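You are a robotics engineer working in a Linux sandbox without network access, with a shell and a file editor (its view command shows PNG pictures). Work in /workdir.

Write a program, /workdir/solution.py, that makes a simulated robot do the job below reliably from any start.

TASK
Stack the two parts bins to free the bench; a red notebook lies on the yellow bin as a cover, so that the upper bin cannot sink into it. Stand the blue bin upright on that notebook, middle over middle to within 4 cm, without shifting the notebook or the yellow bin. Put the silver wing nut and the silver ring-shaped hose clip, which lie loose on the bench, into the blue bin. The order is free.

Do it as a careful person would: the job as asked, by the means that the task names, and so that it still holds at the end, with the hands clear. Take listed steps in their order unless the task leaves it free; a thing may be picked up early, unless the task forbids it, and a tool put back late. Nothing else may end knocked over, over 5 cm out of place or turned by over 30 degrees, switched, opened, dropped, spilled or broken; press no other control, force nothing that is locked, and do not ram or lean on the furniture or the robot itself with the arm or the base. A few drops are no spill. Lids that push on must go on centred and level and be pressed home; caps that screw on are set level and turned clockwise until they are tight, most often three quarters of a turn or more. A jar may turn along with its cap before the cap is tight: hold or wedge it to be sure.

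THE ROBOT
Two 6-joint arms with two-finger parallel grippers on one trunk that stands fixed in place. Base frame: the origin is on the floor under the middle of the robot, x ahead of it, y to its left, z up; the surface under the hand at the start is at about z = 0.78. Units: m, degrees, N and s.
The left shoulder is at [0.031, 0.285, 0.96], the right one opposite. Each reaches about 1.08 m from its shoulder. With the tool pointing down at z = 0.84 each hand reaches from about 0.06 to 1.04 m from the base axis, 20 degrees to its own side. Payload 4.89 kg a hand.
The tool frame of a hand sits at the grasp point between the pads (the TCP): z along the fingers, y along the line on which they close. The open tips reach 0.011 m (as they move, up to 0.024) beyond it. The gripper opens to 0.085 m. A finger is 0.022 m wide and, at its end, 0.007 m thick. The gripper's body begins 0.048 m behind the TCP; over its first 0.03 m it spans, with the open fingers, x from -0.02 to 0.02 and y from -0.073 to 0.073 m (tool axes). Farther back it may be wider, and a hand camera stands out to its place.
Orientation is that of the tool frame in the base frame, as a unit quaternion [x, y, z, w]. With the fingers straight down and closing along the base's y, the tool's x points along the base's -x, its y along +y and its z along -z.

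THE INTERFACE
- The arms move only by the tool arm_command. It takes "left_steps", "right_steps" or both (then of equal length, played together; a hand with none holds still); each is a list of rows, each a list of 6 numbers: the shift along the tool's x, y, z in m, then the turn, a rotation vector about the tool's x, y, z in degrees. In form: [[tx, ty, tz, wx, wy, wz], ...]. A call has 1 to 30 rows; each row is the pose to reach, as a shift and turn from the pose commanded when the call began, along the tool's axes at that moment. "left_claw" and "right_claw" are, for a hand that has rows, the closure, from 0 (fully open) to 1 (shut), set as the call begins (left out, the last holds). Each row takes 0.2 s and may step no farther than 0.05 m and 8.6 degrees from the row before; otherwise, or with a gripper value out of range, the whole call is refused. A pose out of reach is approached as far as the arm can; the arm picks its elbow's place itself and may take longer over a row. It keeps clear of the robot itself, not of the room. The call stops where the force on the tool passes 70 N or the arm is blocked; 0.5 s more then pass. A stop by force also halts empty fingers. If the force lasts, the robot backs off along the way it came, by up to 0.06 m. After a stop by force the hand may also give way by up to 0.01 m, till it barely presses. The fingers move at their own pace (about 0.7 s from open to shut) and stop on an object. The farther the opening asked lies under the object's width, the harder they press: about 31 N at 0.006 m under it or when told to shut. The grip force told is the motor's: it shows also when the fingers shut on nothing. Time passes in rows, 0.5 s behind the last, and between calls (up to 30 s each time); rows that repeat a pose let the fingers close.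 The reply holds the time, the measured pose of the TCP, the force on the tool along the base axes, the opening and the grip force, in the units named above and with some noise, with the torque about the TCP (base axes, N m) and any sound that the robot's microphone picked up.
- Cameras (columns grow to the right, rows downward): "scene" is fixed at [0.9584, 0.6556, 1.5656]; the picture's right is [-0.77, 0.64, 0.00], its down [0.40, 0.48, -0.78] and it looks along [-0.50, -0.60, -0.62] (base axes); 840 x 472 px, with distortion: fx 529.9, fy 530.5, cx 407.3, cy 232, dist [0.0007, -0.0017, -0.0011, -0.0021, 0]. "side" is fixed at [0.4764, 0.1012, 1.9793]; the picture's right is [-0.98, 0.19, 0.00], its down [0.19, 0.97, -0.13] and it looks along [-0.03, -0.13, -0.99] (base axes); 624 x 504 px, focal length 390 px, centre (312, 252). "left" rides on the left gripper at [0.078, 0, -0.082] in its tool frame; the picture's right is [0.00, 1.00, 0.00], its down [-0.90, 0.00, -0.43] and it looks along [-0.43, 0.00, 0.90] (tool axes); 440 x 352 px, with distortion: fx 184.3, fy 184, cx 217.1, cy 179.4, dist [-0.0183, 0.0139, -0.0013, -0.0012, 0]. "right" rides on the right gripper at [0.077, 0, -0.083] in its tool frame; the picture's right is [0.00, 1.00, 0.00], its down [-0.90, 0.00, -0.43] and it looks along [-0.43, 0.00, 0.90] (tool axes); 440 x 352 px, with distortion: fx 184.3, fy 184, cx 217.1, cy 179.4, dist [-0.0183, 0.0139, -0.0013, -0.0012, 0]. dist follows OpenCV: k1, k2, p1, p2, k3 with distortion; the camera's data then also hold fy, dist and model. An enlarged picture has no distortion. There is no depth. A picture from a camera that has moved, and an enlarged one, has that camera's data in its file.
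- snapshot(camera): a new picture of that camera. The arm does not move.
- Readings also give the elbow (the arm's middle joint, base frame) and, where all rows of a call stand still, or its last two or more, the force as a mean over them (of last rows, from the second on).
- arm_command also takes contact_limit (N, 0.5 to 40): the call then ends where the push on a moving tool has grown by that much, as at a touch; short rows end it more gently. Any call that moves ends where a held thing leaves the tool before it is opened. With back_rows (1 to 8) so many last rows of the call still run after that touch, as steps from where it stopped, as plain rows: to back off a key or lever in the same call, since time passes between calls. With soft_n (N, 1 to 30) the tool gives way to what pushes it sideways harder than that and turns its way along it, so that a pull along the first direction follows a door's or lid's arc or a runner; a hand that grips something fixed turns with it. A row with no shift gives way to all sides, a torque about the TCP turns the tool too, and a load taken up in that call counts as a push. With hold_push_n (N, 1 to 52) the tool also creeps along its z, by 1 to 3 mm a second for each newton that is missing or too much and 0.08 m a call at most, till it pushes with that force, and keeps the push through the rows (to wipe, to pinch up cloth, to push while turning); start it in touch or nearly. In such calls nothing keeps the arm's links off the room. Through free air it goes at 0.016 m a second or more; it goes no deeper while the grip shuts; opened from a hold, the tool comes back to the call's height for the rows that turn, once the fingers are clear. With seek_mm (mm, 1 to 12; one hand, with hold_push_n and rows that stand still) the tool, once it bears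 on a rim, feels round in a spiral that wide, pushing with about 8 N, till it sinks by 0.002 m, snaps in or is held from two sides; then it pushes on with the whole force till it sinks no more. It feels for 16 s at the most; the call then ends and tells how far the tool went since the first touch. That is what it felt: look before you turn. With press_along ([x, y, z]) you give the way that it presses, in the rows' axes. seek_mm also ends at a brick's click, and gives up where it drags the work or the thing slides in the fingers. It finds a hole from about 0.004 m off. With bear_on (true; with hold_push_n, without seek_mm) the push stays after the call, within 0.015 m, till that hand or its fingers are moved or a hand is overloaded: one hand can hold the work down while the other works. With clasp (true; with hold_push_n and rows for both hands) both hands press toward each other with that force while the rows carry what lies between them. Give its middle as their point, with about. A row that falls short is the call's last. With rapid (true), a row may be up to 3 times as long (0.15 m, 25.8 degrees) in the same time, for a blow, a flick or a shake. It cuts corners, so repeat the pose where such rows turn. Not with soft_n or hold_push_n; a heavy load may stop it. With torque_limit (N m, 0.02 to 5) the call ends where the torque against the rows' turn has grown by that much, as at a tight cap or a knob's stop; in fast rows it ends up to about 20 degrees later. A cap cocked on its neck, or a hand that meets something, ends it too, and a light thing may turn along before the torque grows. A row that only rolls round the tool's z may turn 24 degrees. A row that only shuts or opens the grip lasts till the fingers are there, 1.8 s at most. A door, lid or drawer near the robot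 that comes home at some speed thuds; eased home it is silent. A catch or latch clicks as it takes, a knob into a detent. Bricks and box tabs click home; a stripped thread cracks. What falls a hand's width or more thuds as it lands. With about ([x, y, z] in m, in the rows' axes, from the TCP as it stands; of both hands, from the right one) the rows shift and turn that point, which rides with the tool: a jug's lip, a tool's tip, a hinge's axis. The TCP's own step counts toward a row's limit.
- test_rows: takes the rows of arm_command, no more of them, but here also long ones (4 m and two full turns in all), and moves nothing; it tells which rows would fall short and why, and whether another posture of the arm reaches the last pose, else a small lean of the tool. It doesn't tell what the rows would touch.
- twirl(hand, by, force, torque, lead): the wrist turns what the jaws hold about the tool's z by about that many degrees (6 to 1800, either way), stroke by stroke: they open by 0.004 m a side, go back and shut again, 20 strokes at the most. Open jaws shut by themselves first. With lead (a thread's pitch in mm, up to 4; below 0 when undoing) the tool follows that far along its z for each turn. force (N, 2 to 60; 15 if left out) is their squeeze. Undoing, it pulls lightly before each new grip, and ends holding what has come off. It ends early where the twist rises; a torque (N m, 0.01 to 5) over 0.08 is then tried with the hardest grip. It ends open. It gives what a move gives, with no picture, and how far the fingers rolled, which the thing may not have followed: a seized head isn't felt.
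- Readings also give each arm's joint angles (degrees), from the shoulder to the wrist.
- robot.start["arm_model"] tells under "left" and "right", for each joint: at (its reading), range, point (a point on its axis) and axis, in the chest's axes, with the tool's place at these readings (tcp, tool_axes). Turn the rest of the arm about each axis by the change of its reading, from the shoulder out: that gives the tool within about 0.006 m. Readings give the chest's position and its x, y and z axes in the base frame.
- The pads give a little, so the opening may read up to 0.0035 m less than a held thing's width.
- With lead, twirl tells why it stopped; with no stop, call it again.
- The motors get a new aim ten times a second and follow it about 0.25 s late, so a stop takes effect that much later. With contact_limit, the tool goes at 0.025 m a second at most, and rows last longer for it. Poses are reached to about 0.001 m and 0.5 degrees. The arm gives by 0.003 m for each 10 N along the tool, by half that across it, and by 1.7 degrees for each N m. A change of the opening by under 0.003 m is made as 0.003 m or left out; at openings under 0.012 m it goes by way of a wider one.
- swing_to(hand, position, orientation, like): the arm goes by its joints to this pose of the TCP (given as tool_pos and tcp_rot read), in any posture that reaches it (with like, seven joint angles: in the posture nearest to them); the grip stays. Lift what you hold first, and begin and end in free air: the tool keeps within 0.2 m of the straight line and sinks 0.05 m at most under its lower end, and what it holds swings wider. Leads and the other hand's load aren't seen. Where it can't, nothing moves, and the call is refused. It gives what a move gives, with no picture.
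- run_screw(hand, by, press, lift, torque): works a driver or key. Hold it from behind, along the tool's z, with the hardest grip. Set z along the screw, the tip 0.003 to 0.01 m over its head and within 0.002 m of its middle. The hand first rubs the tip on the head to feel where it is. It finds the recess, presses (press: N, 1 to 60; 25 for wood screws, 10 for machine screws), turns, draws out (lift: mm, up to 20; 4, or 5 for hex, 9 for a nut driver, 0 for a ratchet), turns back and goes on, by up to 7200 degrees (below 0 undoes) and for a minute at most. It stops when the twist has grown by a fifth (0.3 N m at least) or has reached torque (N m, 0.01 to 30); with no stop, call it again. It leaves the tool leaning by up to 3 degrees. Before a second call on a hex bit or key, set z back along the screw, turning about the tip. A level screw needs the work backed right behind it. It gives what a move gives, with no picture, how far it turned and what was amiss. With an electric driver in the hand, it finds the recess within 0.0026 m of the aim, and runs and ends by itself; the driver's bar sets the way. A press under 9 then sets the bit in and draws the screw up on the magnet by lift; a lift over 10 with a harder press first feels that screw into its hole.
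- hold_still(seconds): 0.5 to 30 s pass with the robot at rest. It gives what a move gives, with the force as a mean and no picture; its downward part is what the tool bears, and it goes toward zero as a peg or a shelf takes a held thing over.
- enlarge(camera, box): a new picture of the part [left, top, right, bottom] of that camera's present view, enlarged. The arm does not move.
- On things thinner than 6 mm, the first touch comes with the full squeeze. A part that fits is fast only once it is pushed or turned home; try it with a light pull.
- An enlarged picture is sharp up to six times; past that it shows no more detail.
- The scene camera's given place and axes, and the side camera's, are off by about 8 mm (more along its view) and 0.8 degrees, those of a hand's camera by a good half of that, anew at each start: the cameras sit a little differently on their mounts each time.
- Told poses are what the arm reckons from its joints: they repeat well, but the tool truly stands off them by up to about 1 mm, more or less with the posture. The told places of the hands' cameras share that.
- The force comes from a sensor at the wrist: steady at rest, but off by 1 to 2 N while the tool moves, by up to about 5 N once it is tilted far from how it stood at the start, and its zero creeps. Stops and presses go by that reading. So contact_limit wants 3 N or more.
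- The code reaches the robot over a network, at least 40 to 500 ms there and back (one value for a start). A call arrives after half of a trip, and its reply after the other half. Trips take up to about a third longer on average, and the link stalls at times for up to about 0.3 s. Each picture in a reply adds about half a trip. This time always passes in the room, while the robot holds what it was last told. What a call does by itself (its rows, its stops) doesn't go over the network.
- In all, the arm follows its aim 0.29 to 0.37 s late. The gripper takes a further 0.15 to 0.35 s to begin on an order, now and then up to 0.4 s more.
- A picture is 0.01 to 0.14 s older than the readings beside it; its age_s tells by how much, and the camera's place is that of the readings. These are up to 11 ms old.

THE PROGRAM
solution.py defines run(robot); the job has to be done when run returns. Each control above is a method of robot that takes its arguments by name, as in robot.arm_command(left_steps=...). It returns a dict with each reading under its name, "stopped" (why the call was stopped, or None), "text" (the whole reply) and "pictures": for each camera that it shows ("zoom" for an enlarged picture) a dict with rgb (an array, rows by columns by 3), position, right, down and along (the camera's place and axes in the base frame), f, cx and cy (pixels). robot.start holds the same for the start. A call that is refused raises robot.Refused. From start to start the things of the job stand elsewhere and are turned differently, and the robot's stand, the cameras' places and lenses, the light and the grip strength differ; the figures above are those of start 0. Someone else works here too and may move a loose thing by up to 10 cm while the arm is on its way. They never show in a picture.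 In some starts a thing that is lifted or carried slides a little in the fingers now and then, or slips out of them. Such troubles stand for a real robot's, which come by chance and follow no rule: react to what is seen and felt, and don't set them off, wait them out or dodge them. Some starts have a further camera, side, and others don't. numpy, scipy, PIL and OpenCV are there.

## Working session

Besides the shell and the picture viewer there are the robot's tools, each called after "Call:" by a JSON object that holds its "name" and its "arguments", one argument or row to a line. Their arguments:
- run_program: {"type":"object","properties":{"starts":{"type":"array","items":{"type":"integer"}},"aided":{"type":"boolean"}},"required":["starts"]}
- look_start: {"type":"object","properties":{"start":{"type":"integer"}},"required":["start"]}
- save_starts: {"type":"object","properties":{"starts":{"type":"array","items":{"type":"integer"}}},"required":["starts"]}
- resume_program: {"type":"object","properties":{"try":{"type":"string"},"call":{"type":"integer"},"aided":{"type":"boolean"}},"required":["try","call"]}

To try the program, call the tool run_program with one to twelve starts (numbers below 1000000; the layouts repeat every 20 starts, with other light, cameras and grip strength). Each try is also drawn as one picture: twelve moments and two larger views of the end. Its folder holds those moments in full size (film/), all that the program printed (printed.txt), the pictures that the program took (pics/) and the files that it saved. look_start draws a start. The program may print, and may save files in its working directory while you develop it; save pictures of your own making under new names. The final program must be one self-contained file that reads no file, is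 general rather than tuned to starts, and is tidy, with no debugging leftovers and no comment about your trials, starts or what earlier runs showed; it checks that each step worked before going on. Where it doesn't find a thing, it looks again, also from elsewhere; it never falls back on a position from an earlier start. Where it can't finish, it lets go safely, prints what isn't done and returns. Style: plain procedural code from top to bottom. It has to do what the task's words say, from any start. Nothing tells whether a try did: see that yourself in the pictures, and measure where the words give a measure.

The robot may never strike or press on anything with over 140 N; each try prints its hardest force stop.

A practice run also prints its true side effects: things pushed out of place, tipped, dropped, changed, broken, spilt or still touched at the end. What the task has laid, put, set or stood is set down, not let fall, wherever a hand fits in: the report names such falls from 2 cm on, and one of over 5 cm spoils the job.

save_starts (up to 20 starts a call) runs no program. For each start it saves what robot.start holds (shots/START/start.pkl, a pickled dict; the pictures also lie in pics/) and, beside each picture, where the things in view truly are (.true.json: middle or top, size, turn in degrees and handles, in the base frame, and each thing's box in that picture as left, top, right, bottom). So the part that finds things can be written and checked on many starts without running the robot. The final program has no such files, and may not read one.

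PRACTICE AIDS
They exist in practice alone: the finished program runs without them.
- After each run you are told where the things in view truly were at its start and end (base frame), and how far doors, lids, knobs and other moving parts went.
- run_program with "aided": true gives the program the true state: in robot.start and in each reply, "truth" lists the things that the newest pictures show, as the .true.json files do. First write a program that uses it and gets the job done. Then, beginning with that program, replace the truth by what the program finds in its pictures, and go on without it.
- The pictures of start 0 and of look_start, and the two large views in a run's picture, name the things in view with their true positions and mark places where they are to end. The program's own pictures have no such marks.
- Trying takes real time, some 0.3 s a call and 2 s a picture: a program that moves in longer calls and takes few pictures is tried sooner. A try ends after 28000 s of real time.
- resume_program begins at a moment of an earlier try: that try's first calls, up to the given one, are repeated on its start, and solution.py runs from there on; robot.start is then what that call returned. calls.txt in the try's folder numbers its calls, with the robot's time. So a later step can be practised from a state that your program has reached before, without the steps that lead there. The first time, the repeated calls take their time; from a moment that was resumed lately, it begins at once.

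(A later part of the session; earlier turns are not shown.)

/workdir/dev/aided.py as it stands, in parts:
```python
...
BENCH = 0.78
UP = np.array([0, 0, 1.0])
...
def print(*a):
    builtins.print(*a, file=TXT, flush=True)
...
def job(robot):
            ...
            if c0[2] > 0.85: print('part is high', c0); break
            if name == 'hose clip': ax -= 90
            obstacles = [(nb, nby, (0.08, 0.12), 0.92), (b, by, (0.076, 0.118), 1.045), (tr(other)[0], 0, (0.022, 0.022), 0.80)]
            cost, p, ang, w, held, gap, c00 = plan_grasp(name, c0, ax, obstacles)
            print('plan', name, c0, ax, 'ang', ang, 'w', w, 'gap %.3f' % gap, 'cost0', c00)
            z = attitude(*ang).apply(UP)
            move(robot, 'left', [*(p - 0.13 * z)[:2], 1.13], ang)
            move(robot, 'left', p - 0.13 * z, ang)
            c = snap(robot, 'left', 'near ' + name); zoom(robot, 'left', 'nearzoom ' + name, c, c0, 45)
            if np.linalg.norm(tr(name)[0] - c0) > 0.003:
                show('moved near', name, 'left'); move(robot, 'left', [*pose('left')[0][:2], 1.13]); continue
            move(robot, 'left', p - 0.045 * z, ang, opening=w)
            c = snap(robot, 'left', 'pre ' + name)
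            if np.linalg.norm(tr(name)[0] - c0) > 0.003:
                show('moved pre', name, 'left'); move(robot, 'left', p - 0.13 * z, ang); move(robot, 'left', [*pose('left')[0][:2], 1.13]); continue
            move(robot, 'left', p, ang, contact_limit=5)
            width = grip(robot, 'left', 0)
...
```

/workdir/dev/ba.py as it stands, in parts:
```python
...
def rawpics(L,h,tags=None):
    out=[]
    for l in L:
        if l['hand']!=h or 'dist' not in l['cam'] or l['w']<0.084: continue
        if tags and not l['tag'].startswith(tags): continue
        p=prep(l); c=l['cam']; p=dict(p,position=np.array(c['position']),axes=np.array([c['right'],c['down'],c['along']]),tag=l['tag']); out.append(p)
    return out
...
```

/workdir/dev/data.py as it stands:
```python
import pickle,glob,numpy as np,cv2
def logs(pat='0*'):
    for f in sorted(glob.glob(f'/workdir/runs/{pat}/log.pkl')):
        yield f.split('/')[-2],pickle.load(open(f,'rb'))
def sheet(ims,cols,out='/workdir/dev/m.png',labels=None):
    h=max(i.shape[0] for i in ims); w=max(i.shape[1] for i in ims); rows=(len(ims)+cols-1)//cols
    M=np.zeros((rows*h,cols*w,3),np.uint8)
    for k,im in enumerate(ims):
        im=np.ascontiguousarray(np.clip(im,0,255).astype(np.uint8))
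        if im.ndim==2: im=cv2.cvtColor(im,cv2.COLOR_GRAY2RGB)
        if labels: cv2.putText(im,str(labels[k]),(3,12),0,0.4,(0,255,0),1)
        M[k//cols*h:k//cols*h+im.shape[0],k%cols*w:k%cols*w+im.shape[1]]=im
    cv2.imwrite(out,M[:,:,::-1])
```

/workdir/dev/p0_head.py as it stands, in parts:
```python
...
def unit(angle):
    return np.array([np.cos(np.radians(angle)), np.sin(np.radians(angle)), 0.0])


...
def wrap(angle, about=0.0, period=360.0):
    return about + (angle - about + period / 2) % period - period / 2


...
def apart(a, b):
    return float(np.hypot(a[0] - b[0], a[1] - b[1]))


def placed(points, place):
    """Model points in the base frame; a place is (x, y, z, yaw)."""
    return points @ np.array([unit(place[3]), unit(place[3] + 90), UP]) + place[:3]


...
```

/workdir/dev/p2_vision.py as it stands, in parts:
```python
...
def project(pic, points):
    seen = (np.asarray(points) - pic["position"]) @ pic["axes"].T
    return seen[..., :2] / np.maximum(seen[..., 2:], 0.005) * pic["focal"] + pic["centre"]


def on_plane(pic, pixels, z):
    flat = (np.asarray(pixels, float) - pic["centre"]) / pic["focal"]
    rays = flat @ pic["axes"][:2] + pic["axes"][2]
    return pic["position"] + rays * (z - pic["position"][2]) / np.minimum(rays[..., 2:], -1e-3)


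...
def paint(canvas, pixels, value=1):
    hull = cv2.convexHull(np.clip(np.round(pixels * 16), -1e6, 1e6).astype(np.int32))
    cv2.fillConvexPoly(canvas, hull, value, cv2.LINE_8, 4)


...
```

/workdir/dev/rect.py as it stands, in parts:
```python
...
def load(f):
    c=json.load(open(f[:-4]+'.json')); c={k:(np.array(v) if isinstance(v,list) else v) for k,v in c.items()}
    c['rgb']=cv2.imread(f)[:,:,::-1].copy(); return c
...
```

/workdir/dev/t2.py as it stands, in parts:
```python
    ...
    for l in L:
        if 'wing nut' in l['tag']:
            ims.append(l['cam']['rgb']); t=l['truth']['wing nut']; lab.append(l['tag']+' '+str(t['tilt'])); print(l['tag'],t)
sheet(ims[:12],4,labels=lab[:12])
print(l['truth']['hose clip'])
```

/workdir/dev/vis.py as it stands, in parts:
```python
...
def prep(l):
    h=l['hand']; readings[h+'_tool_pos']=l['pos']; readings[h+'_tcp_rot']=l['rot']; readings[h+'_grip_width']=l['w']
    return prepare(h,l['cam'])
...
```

View /workdir/dev/m.png

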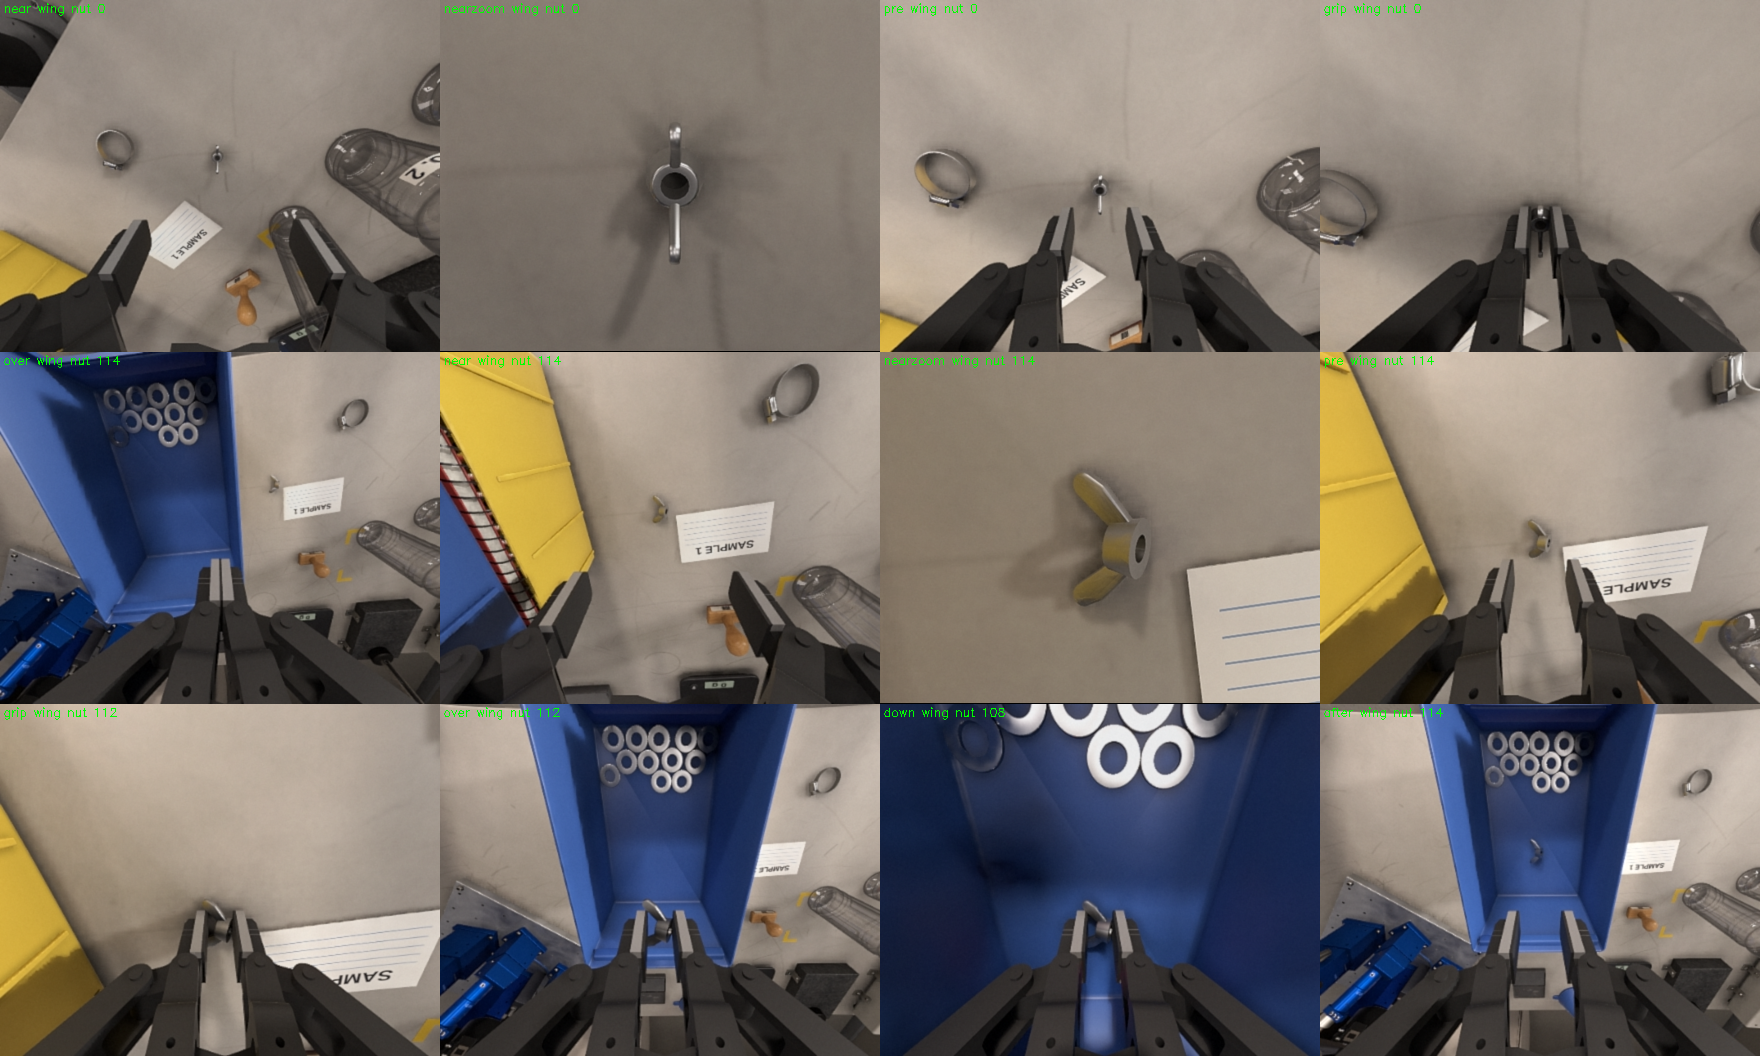

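```bash
cd /workdir/dev && cat > p3_parts.py <<'E'
# ---------------------------------------------------------------- finding the wing nut and the hose clip

def disc(radius, z, count=16):
    return np.array([radius * unit(a) + z * UP for a in np.arange(count) * 360 / count])


def block(xs, ys, zs):
    return np.array([[x, y, z] for x in xs for y in ys for z in zs])


G = dict(r0=0.0062, r1=0.0052, h=0.009, hole=0.003, wx0=0.006, wz0=0.005, wx1=0.0155, wz1=0.0155, wr=0.0035, wt=0.0012,
         R=0.0208, t=0.0007, b0=0.0, b1=0.011, hx0=-0.0075, hx1=0.0075, hy=0.028, hh=0.012, sx=0.0135, sr=0.0035)


def nut_pieces():
    """The wing nut as convex pieces with a shade each; its wings spread along x."""
    g = G
    wing = np.vstack([disc(g['wr'], 0, 12)[:, [0, 2, 1]] + [g['wx1'], 0, g['wz1']], [[g['r1'], 0, g['h']], [g['r0'], 0, g['wz0'] - 0.003]]])
    wing = np.vstack([wing + [0, g['wt'], 0], wing - [0, g['wt'], 0]])
    return [(np.vstack([disc(g['r0'], 0), disc(g['r1'], g['h'])]), 60), (wing, 110), (wing * [-1, 1, 1], 110),
            (disc(g['r1'], g['h']), 160), (disc(g['hole'], g['h'] + 0.0003), 30),
            (disc(g['r0'], 0), 160), (disc(g['hole'], -0.0003), 30)]


def clip_pieces():
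    """The hose clip as convex pieces with a shade each; its screw lies along x, on the side of -y."""
    g = G
    rims = np.stack([disc(r, z, 20) for r in (g['R'], g['R'] - g['t']) for z in (g['b0'], g['b1'])], 1)
    band = [(np.vstack([rims[k - 1], rims[k]]), 90) for k in range(20)]
    c = (g['R'] + g['hy']) / 2
    return band + [(block((g['hx0'], g['hx1']), (-g['hy'], -g['R']), (0.0, g['hh'])), 40),
                   (block((g['hx1'], g['sx']), (-c - g['sr'], -c + g['sr']), (0.006 - g['sr'], 0.006 + g['sr'])), 130)]


def resting(pieces, tilt):
    """The pieces tilted about x and laid on the level z = 0."""
    turn = Rotation.from_euler("x", tilt, degrees=True)
    pieces = [(turn.apply(points), shade) for points, shade in pieces]
    lowest = min(points[:, 2].min() for points, _ in pieces)
    return [(points - lowest * UP, shade) for points, shade in pieces]


def edge_field(image, soft):
    """Edges as vectors at twice their angle, so that dark-to-light and light-to-dark count alike; 1 long at most."""
    light = cv2.GaussianBlur(np.log(image + 20), (0, 0), 0.7)
    dx, dy = (cv2.Sobel(light, -1, *order, scale=1 / 8).reshape(*light.shape[:2], -1) for order in ((1, 0), (0, 1)))
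    xx, yy, xy = (dx * dx).mean(2), (dy * dy).mean(2), (dx * dy).mean(2)
    return cv2.GaussianBlur(np.dstack([xx - yy, 2 * xy]) / (xx + yy + soft ** 2)[..., None], (0, 0), 0.7)


def close_up(pic, point, scale, half):
    """What a camera in the picture's place would show when aimed at the point, with `scale` pixels to the metre there."""
    distance = np.linalg.norm(point - pic["position"])
    along = (point - pic["position"]) / distance
    right = np.cross(pic["axes"][1], along)
    right /= np.linalg.norm(right)
    size = int(half * scale)
    view = {"position": pic["position"], "axes": np.array([right, np.cross(along, right), along]),
            "focal": scale * distance, "centre": np.array([size, size])}
    flat = np.dstack(np.meshgrid(*[np.arange(-size, size + 1) / view["focal"]] * 2))
    pixels = np.float32(project(pic, pic["position"] + flat @ view["axes"][:2] + along))
    blur = 0.4 * np.sqrt(max((pic["focal"][0] / view["focal"]) ** 2 - 1, 0.01))
    view["image"] = cv2.remap(cv2.GaussianBlur(pic["image"], (0, 0), blur), pixels, None, cv2.INTER_CUBIC,
                              borderMode=cv2.BORDER_REPLICATE).clip(0, 255)
    view["clear"] = cv2.remap(pic["clear"], pixels, None, cv2.INTER_LINEAR)
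    return view


def draw(view, pieces, place, size):
    """The model as the view would show it, in a square of that half size round the view's middle."""
    canvas = np.full((6 * size + 3, 6 * size + 3), 255, np.uint8)
    points = placed(np.vstack([points for points, _ in pieces]), place)
    ends = np.cumsum([len(points) for points, _ in pieces])[:-1]
    pixels = np.split((project(view, points) - view["centre"] + size) * 3 + 1, ends)
    depths = [part.mean() for part in np.split(points @ view["axes"][2], ends)]
    for k in np.argsort(depths)[::-1]:
        paint(canvas, pixels[k], pieces[k][1])
    return np.float32(cv2.resize(canvas, (2 * size + 1,) * 2, interpolation=cv2.INTER_AREA))


def match(view, field, pieces, place, size):
    """How well the model's edges agree with the view's (up to 1), where they agree best, and the place there."""
    drawn = draw(view, pieces, place, size)
    edges = edge_field(drawn, 0.04)
    margin = 2 * int(0.003 * view["focal"] / np.linalg.norm(place[:3] - view["position"])) + 1
    near = cv2.dilate(np.float32(drawn < 250), cv2.getStructuringElement(cv2.MORPH_ELLIPSE, (margin, margin)))
    own = (edges ** 2).sum()
    energy = cv2.matchTemplate((field ** 2).sum(2), near, cv2.TM_CCORR)
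    scores = cv2.matchTemplate(field, edges, cv2.TM_CCORR) / np.sqrt(own * (energy.clip(0) + 0.05 * own))
    _, score, _, corner = cv2.minMaxLoc(scores)
    return score, np.r_[on_plane(view, np.add(corner, size), place[2]), place[3]]
E
cat > t3.py <<'E'
from data import *; from vis import *; import time
np.set_printoptions(precision=1,suppress=True,linewidth=200)
ims=[];lab=[];S=[]
for n,L in logs('00[56]*'):
    mounts.clear()
    for l in L:
        tag=l['tag']
        if l['hand']!='left' or tag=='tile': continue
        pic=prep(l)
        if not tag.startswith('nearzoom'): continue
        name=tag[9:]; t=l['truth'][name]
        c=np.array(t['centre']); place=np.r_[c[:2],BENCH,t['yaw']]
        if name=='hose clip': place[:3]+=0.0035*unit(t['yaw']+90)
        best=None
        for tilt in ((t['tilt'],-t['tilt']) if t['tilt']>50 else (0,)):
            pieces=resting(nut_pieces() if name=='wing nut' else clip_pieces(),tilt)
            sc=3000; v=close_up(pic,place[:3],sc,0.048); F=edge_field(v['image'],0.015)
            t0=time.time()
            s,p=match(v,F,pieces,place,int(0.036*sc))
            if best is None or s>best[0]: best=(s,p,pieces)
        s,p,pieces=best
        print(n,name,'%.2f'%s,(p-place)[:2]*1000,'%.3f'%(time.time()-t0))
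        S.append((name,pic,p,t['tilt'],n))
        v=close_up(pic,p[:3],4000,0.036); d=draw(v,pieces,p,int(0.036*4000)); e=np.hypot(*edge_field(d,0.04).transpose(2,0,1))
        im=v['image'].copy(); im[cv2.Canny(np.uint8(d),40,80)>0]=(0,255,0)
        ims.append(im); lab.append(n+' %.2f'%s)
pickle.dump(S,open('S.pkl','wb'))
sheet(ims,6,labels=lab)
E
python3 t3.py
```

```text
005_start4 wing nut 0.47 [1.4 0.5] 0.018
005_start4 wing nut 0.49 [2.8 8.5] 0.018
005_start4 hose clip 0.53 [0.2 2. ] 0.018
006_start1 wing nut 0.49 [-0.7 -0.8] 0.020
006_start1 wing nut 0.50 [-0.4 -0.4] 0.021
006_start1 hose clip 0.52 [-1.4 -0.4] 0.021
006_start12 wing nut 0.58 [ 0.9 -0.2] 0.021
006_start12 hose clip 0.54 [ 0.3 -1.2] 0.022
006_start17 wing nut 0.50 [1.9 1.3] 0.019
006_start17 hose clip 0.51 [0.1 1.8] 0.021
006_start2 wing nut 0.50 [-0.4  0.3] 0.018
006_start2 wing nut 0.51 [1.2 0.1] 0.017
006_start2 hose clip 0.52 [1.9 0.3] 0.021
006_start3 wing nut 0.46 [-1.5 -2.6] 0.021
006_start3 wing nut 0.54 [0.2 1.4] 0.021
006_start3 hose clip 0.52 [-0.3  0.2] 0.022
006_start7 wing nut 0.45 [0.7 2.4] 0.021
006_start7 hose clip 0.49 [-0.7  0. ] 0.022
```

View /workdir/dev/m.png

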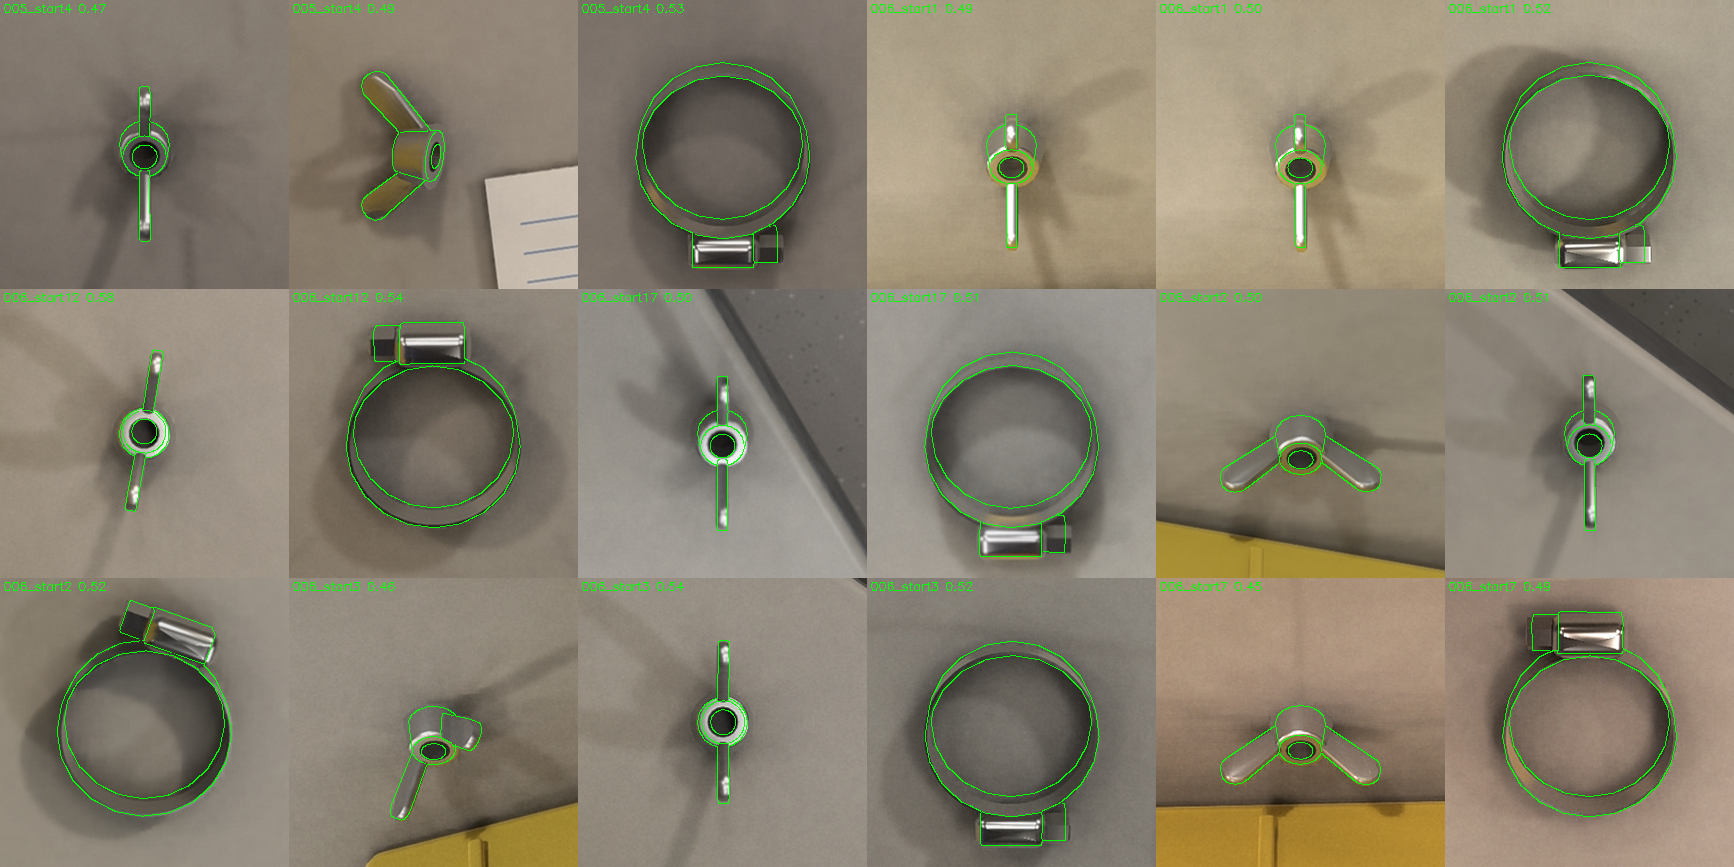

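```bash
cd /workdir/dev && cat > t4.py <<'E'
from data import *; from vis import *; import time
cv2.setNumThreads(1)
S=pickle.load(open('S.pkl','rb'))
sc=2500
V=[(name,close_up(pic,p[:3],sc,0.037),p,tilt) for name,pic,p,tilt,n in S]
def total(kind,soft=0.015):
    r=[]
    for name,v,p,tilt in V:
        if name!=kind: continue
        F=v.setdefault(soft,edge_field(v['image'],soft))
        pcs=nut_pieces() if name=='wing nut' else clip_pieces()
        r.append(max(match(v,F,resting(pcs,tl),p,int(0.034*sc))[0] for tl in ((tilt,-tilt) if tilt>50 else (0,))))
    return np.mean(r)
for soft in (0.008,0.015,0.025,0.04,0.06): print(soft,total('wing nut',soft),total('hose clip',soft))
for kind,keys in (('wing nut','r0 r1 h hole wz0 wx1 wz1 wr wt'),('hose clip','R t b0 b1 hx0 hx1 hy hh sx sr')):
    best=total(kind,0.025)
    for step in (0.0008,0.0004,0.0004,0.0002):
        for k in keys.split():
            for d in (step,-step):
                G[k]+=d; s=total(kind,0.025)
                if s>best: best=s; break
                G[k]-=d
    print(kind,best,{k:round(G[k],4) for k in keys.split()})
E
time python3 t4.py
```

```text
0.008 0.5012037808244879 0.5256010464259556
0.015 0.5326445888389241 0.5461108003343854
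0.025 0.5572990395806052 0.5576762727328709
0.04 0.5695982304486361 0.5524646554674421
0.06 0.565647076476704 0.529057822057179
wing nut 0.6317274407906965 {'r0': 0.0076, 'r1': 0.0058, 'h': 0.0086, 'hole': 0.0038, 'wz0': 0.0066, 'wx1': 0.0153, 'wz1': 0.0161, 'wr': 0.0031, 'wt': 0.001}
hose clip 0.5979820234434945 {'R': 0.0204, 't': -0.0001, 'b0': 0.0014, 'b1': 0.0104, 'hx0': -0.0075, 'hx1': 0.0085, 'hy': 0.0264, 'hh': 0.012, 'sx': 0.0147, 'sr': 0.0039}
real	0m22.184s
user	0m22.241s
sys	0m0.088s
```

```bash
cd /workdir/dev && cat > p3_parts.py <<'E'
# ---------------------------------------------------------------- finding the wing nut and the hose clip

def disc(radius, z, count=16):
    return np.array([radius * unit(a) + z * UP for a in np.arange(count) * 360 / count])


def block(xs, ys, zs):
    return np.array([[x, y, z] for x in xs for y in ys for z in zs])


def nut_pieces():
    """The wing nut as convex pieces with a shade each; its wings spread along x."""
    wing = np.vstack([disc(0.0032, 0, 12)[:, [0, 2, 1]] + [0.0155, 0, 0.0158], [[0.0058, 0, 0.0088], [0.006, 0, 0.003]]])
    wing = np.vstack([wing + [0, 0.001, 0], wing - [0, 0.001, 0]])
    return [(np.vstack([disc(0.0063, 0), disc(0.0058, 0.0088)]), 60), (wing, 110), (wing * [-1, 1, 1], 110),
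            (disc(0.0058, 0.0088), 160), (disc(0.0036, 0.0091), 30), (disc(0.0063, 0), 160), (disc(0.0036, -0.0003), 30)]


def clip_pieces():
    """The hose clip as convex pieces with a shade each; its screw lies along x, on the side of -y."""
    rims = np.stack([disc(0.0205, z, 20) for z in (0.001, 0.0105)], 1)
    band = [(np.vstack([rims[k - 1], rims[k]]), 90) for k in range(20)]
    return band + [(block((-0.0075, 0.008), (-0.0268, -0.0205), (0.0, 0.012)), 40),
                   (block((0.008, 0.0145), (-0.0275, -0.02), (0.0025, 0.0095)), 130)]


def resting(pieces, spin, tilt):
    """The pieces spun about z, tilted about x and laid on the level z = 0, with their first piece's middle over the origin."""
    turn = Rotation.from_euler("zx", [spin, tilt], degrees=True)
    pieces = [(turn.apply(points - 0.005 * UP), shade) for points, shade in pieces]
    lowest = min(points[:, 2].min() for points, _ in pieces)
    return [(points - lowest * UP, shade) for points, shade in pieces]


LIES = [{"name": "wing nut", "pieces": resting(nut_pieces(), 0, 0), "period": 180, "size": 0.024},
        {"name": "wing nut", "pieces": resting(nut_pieces(), 0, 114), "period": 360, "size": 0.024},
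        {"name": "hose clip", "pieces": resting(clip_pieces(), 0, 0), "period": 360, "size": 0.033}]


def edge_field(image, soft):
    """Edges as vectors at twice their angle, so that dark-to-light and light-to-dark count alike; 1 long at most."""
    light = cv2.GaussianBlur(np.log(image + 20), (0, 0), 0.7)
    dx, dy = (cv2.Sobel(light, -1, *order, scale=1 / 8) for order in ((1, 0), (0, 1)))
    xx, yy, xy = (part if part.ndim == 2 else part.mean(2) for part in (dx * dx, dy * dy, dx * dy))
    return cv2.GaussianBlur(cv2.merge([xx - yy, 2 * xy]) / (xx + yy + soft ** 2)[..., None], (0, 0), 0.7)


def close_up(pic, point, scale, half):
    """What a camera in the picture's place would show when aimed at the point, with `scale` pixels to the metre there."""
    distance = np.linalg.norm(point - pic["position"])
    along = (point - pic["position"]) / distance
    right = np.cross(pic["axes"][1], along)
    right /= np.linalg.norm(right)
    size = int(half * scale)
    view = {"position": pic["position"], "axes": np.array([right, np.cross(along, right), along]),
            "focal": scale * distance, "centre": np.array([size, size]), "scale": scale}
    flat = np.dstack(np.meshgrid(*[np.arange(-size, size + 1) / view["focal"]] * 2))
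    pixels = np.float32(project(pic, pic["position"] + flat @ view["axes"][:2] + along))
    blur = 0.4 * np.sqrt(max((pic["focal"][0] / view["focal"]) ** 2 - 1, 0.01))
    view["image"] = cv2.remap(cv2.GaussianBlur(pic["image"], (0, 0), blur), pixels, None, cv2.INTER_CUBIC,
                              borderMode=cv2.BORDER_REPLICATE).clip(0, 255)
    view["edges"] = edge_field(view["image"], SOFT) * cv2.remap(pic["clear"], pixels, None, cv2.INTER_LINEAR)[..., None]
    view["energy"] = (view["edges"] ** 2).sum(2)
    return view

SOFT = 0.035
def draw(view, pieces, place, size):
    """The model as the view would show it, in a square of that half size round the view's middle."""
    canvas = np.full((6 * size + 3, 6 * size + 3), 255, np.uint8)
    points = placed(np.vstack([points for points, _ in pieces]), place)
    ends = np.cumsum([len(points) for points, _ in pieces])[:-1]
    pixels = np.split((project(view, points) - view["centre"] + size) * 3 + 1, ends)
    depths = [part.mean() for part in np.split(points @ view["axes"][2], ends)]
    for k in np.argsort(depths)[::-1]:
        paint(canvas, pixels[k], pieces[k][1])
    return np.float32(cv2.resize(canvas, (2 * size + 1,) * 2, interpolation=cv2.INTER_AREA))


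def match(view, lie, point, yaw):
    """Where in the view a part with that yaw fits best, and how well its edges agree there (up to 1)."""
    size = int(lie["size"] * view["scale"])
    drawn = draw(view, lie["pieces"], np.r_[point, yaw], size)
    edges = edge_field(drawn, 0.04)
    margin = 2 * int(0.003 * view["scale"]) + 1
    near = cv2.dilate(np.float32(drawn < 250), cv2.getStructuringElement(cv2.MORPH_ELLIPSE, (margin, margin)))
    own = (edges ** 2).sum()
    energy = cv2.matchTemplate(view["energy"], near, cv2.TM_CCORR).clip(0)
    _, score, _, corner = cv2.minMaxLoc(cv2.matchTemplate(view["edges"], edges, cv2.TM_CCORR) / np.sqrt(own * (energy + 0.05 * own)))
    return {"lie": lie, "place": np.r_[on_plane(view, np.add(corner, size), point[2]), yaw], "score": score}


def by_score(part):
    return part["score"]


def fit_part(pic, lie, point, reach, yaws):
    """The best fit of a part that lies within that reach of the point."""
    view = close_up(pic, point, 1000, lie["size"] + reach)
    part = max((match(view, lie, point, yaw) for yaw in yaws), key=by_score)
    part["coarse"] = part["score"]
    point, c = part["place"][:3], part["score"]
    view = close_up(pic, point, FINE, lie["size"] + 0.004)
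    for step in (8, 4, 2):
        part = max((match(view, lie, point, part["place"][3] + turn) for turn in (-step, 0, step)), key=by_score)
    part["coarse"] = c
    return part
FINE = 1600

def busy_spots(pic, level, count):
    """The points of that level where the picture has edges of many directions close together."""
    edges = edge_field(pic["image"], 0.05) * pic["clear"][..., None]
    scale = pic["focal"][0] / np.linalg.norm(on_plane(pic, np.array(pic["clear"].shape[::-1]) / 2, level) - pic["position"])
    busy = (cv2.GaussianBlur(np.linalg.norm(edges, axis=2), (0, 0), 0.005 * scale)
            - np.linalg.norm(cv2.GaussianBlur(edges, (0, 0), 0.005 * scale), axis=2))
    peaks = np.argwhere((busy == ndimage.maximum_filter(busy, 2 * int(0.012 * scale) + 1)) & (busy > 0.02))
    peaks = sorted(peaks, key=lambda peak: -busy[tuple(peak)])[:count]
    return [(on_plane(pic, peak[::-1], level + 0.008) - 0.008 * UP, busy[tuple(peak)]) for peak in peaks]
E
cat > t5.py <<'E'
from data import *; from vis import *; import time
cv2.setNumThreads(1)
np.set_printoptions(precision=3,suppress=True,linewidth=200)
ims=[];lab=[]
for n,L in logs('00[56]*'):
    mounts.clear(); k=0
    for l in L:
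        tag=l['tag']
        if l['hand']!='left': continue
        pic=prep(l)
        if tag!='tile': continue
        k+=1
        t0=time.time(); out=[]
        for rank,(pt,b) in enumerate(busy_spots(pic,BENCH,12)):
            f=max((fit_part(pic,lie,pt,lie['size']-0.003,np.arange(0,lie['period'],20)) for lie in LIES),key=by_score)
            near=[nm for nm in ('wing nut','hose clip') if apart(l['truth'][nm]['centre'],pt)<0.035]
            if near:
                t=l['truth'][near[0]]
                u=project(pic,np.array(t['centre'])); m=min(u[0],u[1],440-u[0],351-u[1])
                out.append(f"\n    #{rank} b{b:.2f} TRUE {near[0]} m{m:.0f} -> {f['lie']['name']} {f['coarse']:.2f} {f['score']:.2f} d{apart(t['centre'],f['place'])*1000:.0f} y{wrap(f['place'][3]-t['yaw'],0,f['lie']['period']):.0f} ")
            else: out.append(f"[{b:.2f} {f['lie']['name'][0]} {f['coarse']:.2f} {f['score']:.2f}]" if f['score']>0.36 else '.')
        print(n,k,'%.1fs'%(time.time()-t0),''.join(out))
E
time python3 t5.py
```

```text
005_start4 1 4.0s [0.43 w 0.43 0.37]
    #1 b0.36 TRUE hose clip m32 -> hose clip 0.69 0.66 d4 y-1 
    #2 b0.23 TRUE hose clip m32 -> hose clip 0.69 0.66 d4 y-3 [0.21 h 0.43 0.38][0.11 w 0.45 0.39].
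    #6 b0.09 TRUE hose clip m32 -> hose clip 0.67 0.67 d4 y-1 ...
    #10 b0.08 TRUE hose clip m32 -> hose clip 0.67 0.66 d4 y-3 .
005_start4 2 3.4s 
    #0 b0.33 TRUE hose clip m41 -> hose clip 0.75 0.75 d4 y-3 
    #1 b0.26 TRUE hose clip m41 -> hose clip 0.74 0.73 d4 y-71 
    #2 b0.10 TRUE hose clip m41 -> hose clip 0.74 0.75 d4 y-5 
    #3 b0.07 TRUE hose clip m41 -> hose clip 0.75 0.75 d4 y-3 ...
    #7 b0.05 TRUE hose clip m41 -> hose clip 0.76 0.75 d4 y-1 ....
005_start4 3 2.2s ....[0.34 w 0.45 0.43]
    #5 b0.31 TRUE hose clip m12 -> hose clip 0.63 0.64 d4 y-103 [0.25 w 0.47 0.43][0.24 w 0.41 0.39][0.22 w 0.46 0.43]
    #9 b0.22 TRUE hose clip m12 -> hose clip 0.63 0.64 d4 y-3 [0.20 w 0.45 0.41].
005_start4 4 2.2s 
    #0 b0.50 TRUE wing nut m145 -> wing nut 0.62 0.68 d2 y-1 ..[0.47 w 0.46 0.39][0.46 w 0.45 0.40]..
    #7 b0.33 TRUE hose clip m10 -> hose clip 0.62 0.63 d4 y-103 [0.32 w 0.41 0.40].[0.29 h 0.38 0.38][0.26 w 0.56 0.50]
005_start4 5 2.3s [0.45 w 0.43 0.36]
    #1 b0.30 TRUE hose clip m29 -> hose clip 0.67 0.63 d4 y-1 
    #2 b0.23 TRUE hose clip m29 -> hose clip 0.67 0.64 d4 y-1 [0.21 h 0.44 0.39][0.11 h 0.43 0.39].
    #6 b0.09 TRUE hose clip m29 -> hose clip 0.62 0.64 d4 y-3 ....[0.08 w 0.44 0.40]
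005_start4 6 2.3s 
    #0 b0.34 TRUE hose clip m40 -> hose clip 0.75 0.75 d4 y-3 
    #1 b0.24 TRUE hose clip m40 -> hose clip 0.76 0.75 d4 y-3 
    #2 b0.08 TRUE hose clip m40 -> hose clip 0.76 0.75 d4 y-1 .
    #4 b0.07 TRUE hose clip m40 -> hose clip 0.78 0.75 d4 y-1 
    #5 b0.06 TRUE hose clip m40 -> hose clip 0.77 0.75 d4 y-3 ......
005_start4 7 2.6s ....
    #4 b0.35 TRUE hose clip m9 -> hose clip 0.61 0.63 d4 y-103 
    #5 b0.32 TRUE wing nut m163 -> wing nut 0.54 0.60 d4 y-179 [0.26 w 0.44 0.48][0.26 w 0.52 0.48]
    #8 b0.25 TRUE wing nut m163 -> wing nut 0.53 0.59 d4 y-179 [0.23 w 0.47 0.44]
    #10 b0.22 TRUE hose clip m9 -> hose clip 0.64 0.63 d4 y-3 .
005_start4 8 3.8s ..[0.47 w 0.45 0.36][0.45 w 0.44 0.40]..[0.34 w 0.41 0.39]
    #7 b0.33 TRUE hose clip m10 -> hose clip 0.62 0.63 d4 y-3 [0.29 w 0.39 0.37][0.28 w 0.47 0.37][0.26 w 0.56 0.50][0.26 w 0.48 0.40]
006_start1 1 3.5s 
    #0 b0.43 TRUE wing nut m13 -> wing nut 0.54 0.62 d1 y-1 .[0.24 h 0.41 0.38]
    #3 b0.11 TRUE hose clip m-22 -> wing nut 0.48 0.42 d22 y-25 [0.10 w 0.45 0.42].....[0.08 w 0.46 0.42][0.08 w 0.47 0.42]
006_start1 2 3.6s ............
006_start1 3 3.5s ..
    #2 b0.41 TRUE wing nut m22 -> wing nut 0.60 0.65 d1 y-1 
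    #3 b0.37 TRUE hose clip m56 -> hose clip 0.66 0.64 d4 y165 [0.26 w 0.40 0.39]..[0.23 w 0.47 0.41][0.22 w 0.42 0.40][0.20 w 0.44 0.43].[0.20 w 0.47 0.41]
006_start1 4 1.9s ..
    #2 b0.39 TRUE hose clip m-14 -> hose clip 0.37 0.39 d3 y1 [0.27 w 0.45 0.39][0.26 w 0.45 0.39].[0.22 w 0.44 0.41]...
006_start1 5 3.2s .
    #1 b0.36 TRUE wing nut m14 -> wing nut 0.57 0.65 d1 y1 [0.24 h 0.41 0.38][0.12 w 0.46 0.43]
    #4 b0.12 TRUE hose clip m-20 -> wing nut 0.47 0.41 d21 y-29 ...[0.08 w 0.47 0.44]..
    #11 b0.08 TRUE hose clip m-20 -> wing nut 0.47 0.41 d22 y-29 
006_start1 6 3.1s ............
006_start1 7 3.8s ...
    #3 b0.38 TRUE wing nut m23 -> wing nut 0.60 0.67 d1 y-1 
    #4 b0.37 TRUE hose clip m57 -> hose clip 0.65 0.66 d3 y1 [0.25 w 0.41 0.37][0.24 w 0.40 0.39].[0.23 w 0.47 0.40][0.22 w 0.43 0.40].[0.21 w 0.46 0.43]
006_start1 8 2.9s 
    #0 b0.39 TRUE hose clip m-13 -> hose clip 0.36 0.35 d3 y1 .[0.37 w 0.40 0.37][0.28 w 0.44 0.39][0.22 w 0.40 0.38][0.22 w 0.43 0.40]...
006_start12 1 3.7s [0.47 w 0.43 0.48]
    #1 b0.45 TRUE wing nut m49 -> wing nut 0.54 0.63 d2 y0 .[0.23 h 0.41 0.37][0.14 w 0.46 0.41]......[0.07 w 0.49 0.43]
006_start12 2 3.7s ............
006_start12 3 3.4s .
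    #1 b0.36 TRUE hose clip m154 -> hose clip 0.63 0.57 d8 y-113 [0.28 w 0.43 0.40]
    #3 b0.27 TRUE wing nut m-11 -> wing nut 0.29 0.25 d29 y14 [0.26 w 0.42 0.39].[0.18 w 0.45 0.40].
    #8 b0.14 TRUE hose clip m154 -> hose clip 0.63 0.57 d7 y137 [0.14 w 0.42 0.39][0.03 w 0.42 0.39]
006_start12 4 3.0s .[0.44 w 0.40 0.37][0.43 w 0.41 0.36][0.24 w 0.42 0.38][0.23 w 0.44 0.43][0.22 w 0.43 0.40][0.17 w 0.42 0.40].[0.13 w 0.45 0.44].
006_start17 1 3.8s 
    #0 b0.65 TRUE wing nut m14 -> wing nut 0.59 0.63 d3 y-1 [0.48 w 0.44 0.48][0.45 w 0.43 0.48].[0.38 h 0.44 0.41][0.18 h 0.43 0.39].[0.10 w 0.43 0.37][0.09 w 0.47 0.44][0.07 w 0.41 0.39].[0.07 w 0.41 0.38]
006_start17 2 3.8s 
    #0 b0.63 TRUE wing nut m38 -> wing nut 0.60 0.65 d3 y-1 .....
    #6 b0.05 TRUE wing nut m38 -> wing nut 0.32 0.29 d12 y39 .....
006_start17 3 3.0s ....
    #4 b0.30 TRUE hose clip m65 -> hose clip 0.60 0.60 d5 y1 
    #5 b0.26 TRUE hose clip m65 -> hose clip 0.61 0.60 d5 y1 [0.25 w 0.40 0.39][0.16 w 0.44 0.43][0.16 w 0.40 0.36].[0.09 w 0.41 0.39]
    #11 b0.06 TRUE hose clip m65 -> hose clip 0.58 0.60 d4 y1 
006_start17 4 2.9s .[0.41 w 0.55 0.48]..[0.30 w 0.48 0.48][0.23 w 0.52 0.48][0.22 w 0.42 0.41].
    #8 b0.14 TRUE hose clip m17 -> hose clip 0.60 0.57 d5 y145 
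    #9 b0.11 TRUE hose clip m17 -> hose clip 0.56 0.57 d5 y145 
    #10 b0.06 TRUE hose clip m17 -> hose clip 0.56 0.57 d5 y-177 
006_start2 1 3.8s [0.45 w 0.45 0.48]
    #1 b0.31 TRUE hose clip m103 -> hose clip 0.68 0.62 d5 y-1 
    #2 b0.26 TRUE hose clip m103 -> hose clip 0.66 0.56 d10 y145 [0.25 h 0.40 0.36][0.10 w 0.46 0.44]..
    #7 b0.08 TRUE hose clip m103 -> hose clip 0.66 0.58 d6 y135 [0.08 w 0.40 0.46][0.07 w 0.39 0.38][0.07 w 0.47 0.44].
006_start2 2 3.8s ............
006_start2 3 2.6s 
    #0 b0.36 TRUE wing nut m70 -> wing nut 0.59 0.62 d1 y-1 [0.23 w 0.41 0.38][0.22 w 0.41 0.37][0.22 w 0.44 0.44][0.20 w 0.48 0.44][0.18 w 0.44 0.41][0.18 h 0.44 0.37][0.15 w 0.45 0.44]
006_start2 4 1.3s [0.28 w 0.46 0.39][0.22 w 0.37 0.37][0.21 w 0.42 0.42][0.15 w 0.44 0.43]
006_start2 5 4.0s 
    #0 b0.54 TRUE wing nut m154 -> wing nut 0.59 0.66 d1 y1 ..
    #3 b0.33 TRUE hose clip m100 -> hose clip 0.69 0.58 d13 y147 [0.22 h 0.41 0.37]
    #5 b0.19 TRUE wing nut m154 -> wing nut 0.61 0.67 d1 y1 [0.10 w 0.47 0.43].
    #8 b0.10 TRUE wing nut m154 -> wing nut 0.46 0.43 d50 y75 ...
006_start2 6 3.2s ............
006_start2 7 2.2s [0.23 w 0.41 0.38][0.21 w 0.43 0.43].[0.19 w 0.44 0.40].[0.14 w 0.43 0.43][0.07 w 0.46 0.40]
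006_start2 8 1.3s [0.28 w 0.46 0.40][0.21 w 0.43 0.43][0.21 w 0.39 0.40][0.16 w 0.45 0.43]
006_start3 1 3.4s [0.46 w 0.44 0.48]
    #1 b0.42 TRUE wing nut m50 -> wing nut 0.53 0.61 d5 y0 [0.28 h 0.44 0.40]..[0.10 w 0.36 0.42][0.10 w 0.37 0.39]..[0.09 w 0.45 0.42]..
006_start3 2 2.7s ............
006_start3 3 2.4s .
    #1 b0.33 TRUE wing nut m-12 -> hose clip 0.30 0.26 d43 y146 
    #2 b0.30 TRUE hose clip m-14 -> hose clip 0.38 0.35 d4 y17 ..[0.22 w 0.40 0.36][0.22 w 0.42 0.37][0.18 w 0.44 0.40]
    #8 b0.07 TRUE hose clip m-14 -> wing nut 0.41 0.33 d22 y105 [0.05 w 0.42 0.39]..
006_start3 4 1.2s 
    #0 b0.33 TRUE hose clip m140 -> hose clip 0.71 0.72 d4 y165 [0.27 w 0.42 0.39][0.22 w 0.41 0.37][0.22 w 0.42 0.38]
    #4 b0.09 TRUE hose clip m140 -> hose clip 0.71 0.71 d3 y1 
    #5 b0.08 TRUE hose clip m140 -> hose clip 0.71 0.71 d3 y1 
006_start3 5 3.1s [0.49 w 0.44 0.47]
    #1 b0.47 TRUE wing nut m133 -> wing nut 0.56 0.66 d4 y1 [0.20 h 0.44 0.40].....[0.10 w 0.39 0.43][0.10 w 0.38 0.41]..
006_start3 6 3.9s ............
006_start3 7 3.0s .
    #1 b0.39 TRUE hose clip m-16 -> wing nut 0.40 0.34 d28 y-31 .[0.22 w 0.42 0.38][0.22 w 0.41 0.36].[0.19 w 0.43 0.43]
    #7 b0.09 TRUE hose clip m-16 -> wing nut 0.41 0.35 d28 y-31 .
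006_start3 8 2.0s 
    #0 b0.32 TRUE hose clip m139 -> hose clip 0.70 0.70 d4 y169 [0.27 w 0.41 0.39].[0.21 w 0.43 0.38]
    #4 b0.10 TRUE hose clip m139 -> hose clip 0.70 0.69 d3 y1 
    #5 b0.08 TRUE hose clip m139 -> hose clip 0.70 0.69 d4 y-1 
006_start7 1 4.0s .[0.18 h 0.42 0.38]........[0.10 w 0.39 0.37].
006_start7 2 3.9s 
    #0 b0.48 TRUE hose clip m167 -> hose clip 0.72 0.69 d2 y-159 
    #1 b0.28 TRUE hose clip m167 -> hose clip 0.73 0.70 d2 y-159 .....
    #7 b0.07 TRUE hose clip m167 -> hose clip 0.73 0.70 d1 y-3 ....
006_start7 3 3.8s ...
    #3 b0.37 TRUE wing nut m98 -> wing nut 0.62 0.63 d3 y0 ..
    #6 b0.23 TRUE wing nut m98 -> wing nut 0.41 0.35 d35 y-34 [0.22 w 0.41 0.38][0.21 w 0.48 0.43][0.20 w 0.45 0.41][0.19 w 0.45 0.42].
006_start7 4 4.0s .[0.52 w 0.39 0.36]...[0.39 h 0.42 0.40][0.36 w 0.43 0.38][0.31 w 0.45 0.38][0.31 h 0.42 0.42][0.26 w 0.45 0.38][0.25 w 0.43 0.38].
real	2m29.047s
user	2m27.858s
sys	0m1.094s
```

```bash
cd /workdir/dev && python3 - <<'E'
s=open('p3_parts.py').read()
a=s.index('def clip_pieces'); b=s.index('def resting')
s=s[:a]+'''def band_pieces():
    """The hose clip's band as convex pieces with a shade each."""
    rims = np.stack([disc(0.0205, z, 32) for z in (0.001, 0.0105)], 1)
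    return [(np.vstack([rims[k - 1], rims[k]]), 90) for k in range(32)]


'''+s[b:]
s=s.replace('''resting(clip_pieces(), 0, 0), "period": 360, "size": 0.033}''','''resting(band_pieces(), 0, 0), "period": 20, "size": 0.026}''')
open('p3_parts.py','w').write(s)
E
cat > t6.py <<'E'
from data import *; from vis import *; import time
from multiprocessing import Pool
cv2.setNumThreads(1)
def one(f):
    n=f.split('/')[-2]; L=pickle.load(open(f,'rb'))
    mounts.clear(); C=[]
    for l in L:
        tag=l['tag']
        if l['hand']!='left': continue
        pic=prep(l)
        if tag!='tile' and 'zoom' not in tag: continue
        for rank,(pt,b) in enumerate(busy_spots(pic,BENCH,12)):
            for k,lie in enumerate(LIES):
                f=fit_part(pic,lie,pt,0.028 if k==2 else 0.02,np.arange(0,lie['period'],20))
                t=l['truth'][lie['name']]; u=project(pic,np.array(t['centre'])); m=min(u[0],u[1],440-u[0],351-u[1])
                d=apart(t['centre'],f['place'])
                lab=1 if d<0.008 and m>25 and (k==2 or (k==1)==(t['tilt']>50)) else 0 if d>0.03 else -1
                C.append((n,tag,pic,k,f['place'],f['score'],lab,b))
    return C
with Pool(2) as P: C=sum(P.map(one,sorted(glob.glob('/workdir/runs/00[56]*/log.pkl'))),[])
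pickle.dump(C,open('/tmp/C.pkl','wb')); print(len(C))
E
time python3 t6.py
cat > t7.py <<'E'
from data import *; from vis import *
cv2.setNumThreads(1)
np.set_printoptions(precision=2,suppress=True,linewidth=200)
C=[c for c in pickle.load(open('/tmp/C.pkl','rb')) if c[6]>=0 and c[5]>0.3]
def local_score(pic,lie,place,scale,sig,q,marg,soft):
    global SOFT
    import vis; vis.SOFT=soft
    view=close_up(pic,place[:3],scale,lie['size']+0.006)
    size=view['centre'][0]
    drawn=draw(view,lie['pieces'],place,size); T=edge_field(drawn,0.04)
    m=2*int(marg*scale)+1
    near=cv2.dilate(np.float32(drawn<250),cv2.getStructuringElement(cv2.MORPH_ELLIPSE,(m,m)))
    own=(T**2).sum(2)
    p,t,f=(cv2.GaussianBlur(x,(0,0),sig*scale) for x in ((T*view['edges']).sum(2),own,view['energy']*near))
    loc=(p/np.sqrt(t*(f+0.05*t)+1e-12))[own>0.1]
    return np.percentile(loc,q) if q else loc.mean()-loc.std()
def report(name,sc):
    sc=np.array(sc); out=name
    for k in range(3):
        for tg in (True,False):
            pos=np.sort([s for s,c in zip(sc,C) if c[3]==k and c[6]==1 and (c[1]=='tile')==tg]); neg=np.sort([s for s,c in zip(sc,C) if c[3]==k and c[6]==0 and (c[1]=='tile')==tg])[::-1]
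            out+=f" | {pos[0]:.2f} {np.median(pos):.2f} / {neg[0] if len(neg) else 0:.2f}"
    print(out,flush=True)
report('base'.ljust(32),[c[5] for c in C])
for args in [(1600,0.004,20,0.003,0.035),(1600,0.003,20,0.003,0.035),(1600,0.004,10,0.003,0.035),(1600,0.004,0,0.003,0.035),(1600,0.004,20,0.006,0.035),(1600,0.006,10,0.006,0.035),(1600,0.004,20,0.006,0.02),(1200,0.004,20,0.006,0.035)]:
    report(str(args).ljust(32),[local_score(c[2],LIES[c[3]],c[4],*args) for c in C])
E
time python3 t7.py
```

```text
1629
base                             | 0.61 0.65 / 0.50 | 0.57 0.65 / 0.41 | 0.53 0.57 / 0.48 | 0.62 0.62 / 0.45 | 0.63 0.79 / 0.45 | 0.65 0.70 / 0.37
(1600, 0.004, 20, 0.003, 0.035)  | 0.45 0.52 / 0.42 | 0.39 0.52 / 0.33 | 0.46 0.49 / 0.42 | 0.54 0.55 / 0.40 | 0.37 0.72 / 0.21 | 0.55 0.66 / 0.07
(1600, 0.003, 20, 0.003, 0.035)  | 0.40 0.48 / 0.38 | 0.40 0.47 / 0.28 | 0.41 0.44 / 0.40 | 0.52 0.53 / 0.37 | 0.31 0.72 / 0.20 | 0.55 0.67 / 0.04
(1600, 0.004, 10, 0.003, 0.035)  | 0.35 0.39 / 0.37 | 0.23 0.41 / 0.25 | 0.44 0.46 / 0.33 | 0.48 0.49 / 0.36 | 0.06 0.56 / 0.16 | 0.47 0.64 / 0.00
(1600, 0.004, 0, 0.003, 0.035)   | 0.45 0.50 / 0.40 | 0.36 0.50 / 0.29 | 0.47 0.50 / 0.35 | 0.54 0.54 / 0.38 | 0.38 0.67 / 0.21 | 0.53 0.66 / 0.08
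(1600, 0.004, 20, 0.006, 0.035)  | 0.44 0.49 / 0.38 | 0.36 0.48 / 0.31 | 0.45 0.47 / 0.41 | 0.51 0.51 / 0.37 | 0.34 0.63 / 0.18 | 0.48 0.59 / 0.06
(1600, 0.006, 10, 0.006, 0.035)  | 0.37 0.40 / 0.38 | 0.31 0.45 / 0.26 | 0.48 0.49 / 0.40 | 0.50 0.51 / 0.35 | 0.14 0.48 / 0.15 | 0.41 0.54 / 0.02
(1600, 0.004, 20, 0.006, 0.02)   | 0.40 0.43 / 0.39 | 0.34 0.45 / 0.30 | 0.44 0.46 / 0.41 | 0.49 0.49 / 0.39 | 0.30 0.61 / 0.19 | 0.48 0.58 / 0.08
(1200, 0.004, 20, 0.006, 0.035)  | 0.32 0.42 / 0.41 | 0.31 0.41 / 0.34 | 0.44 0.45 / 0.48 | 0.48 0.48 / 0.41 | 0.34 0.63 / 0.18 | 0.47 0.59 / 0.07
real	0m56.384s
user	1m45.335s
sys	0m1.551s

real	0m39.173s
user	0m39.174s
sys	0m0.172s
```

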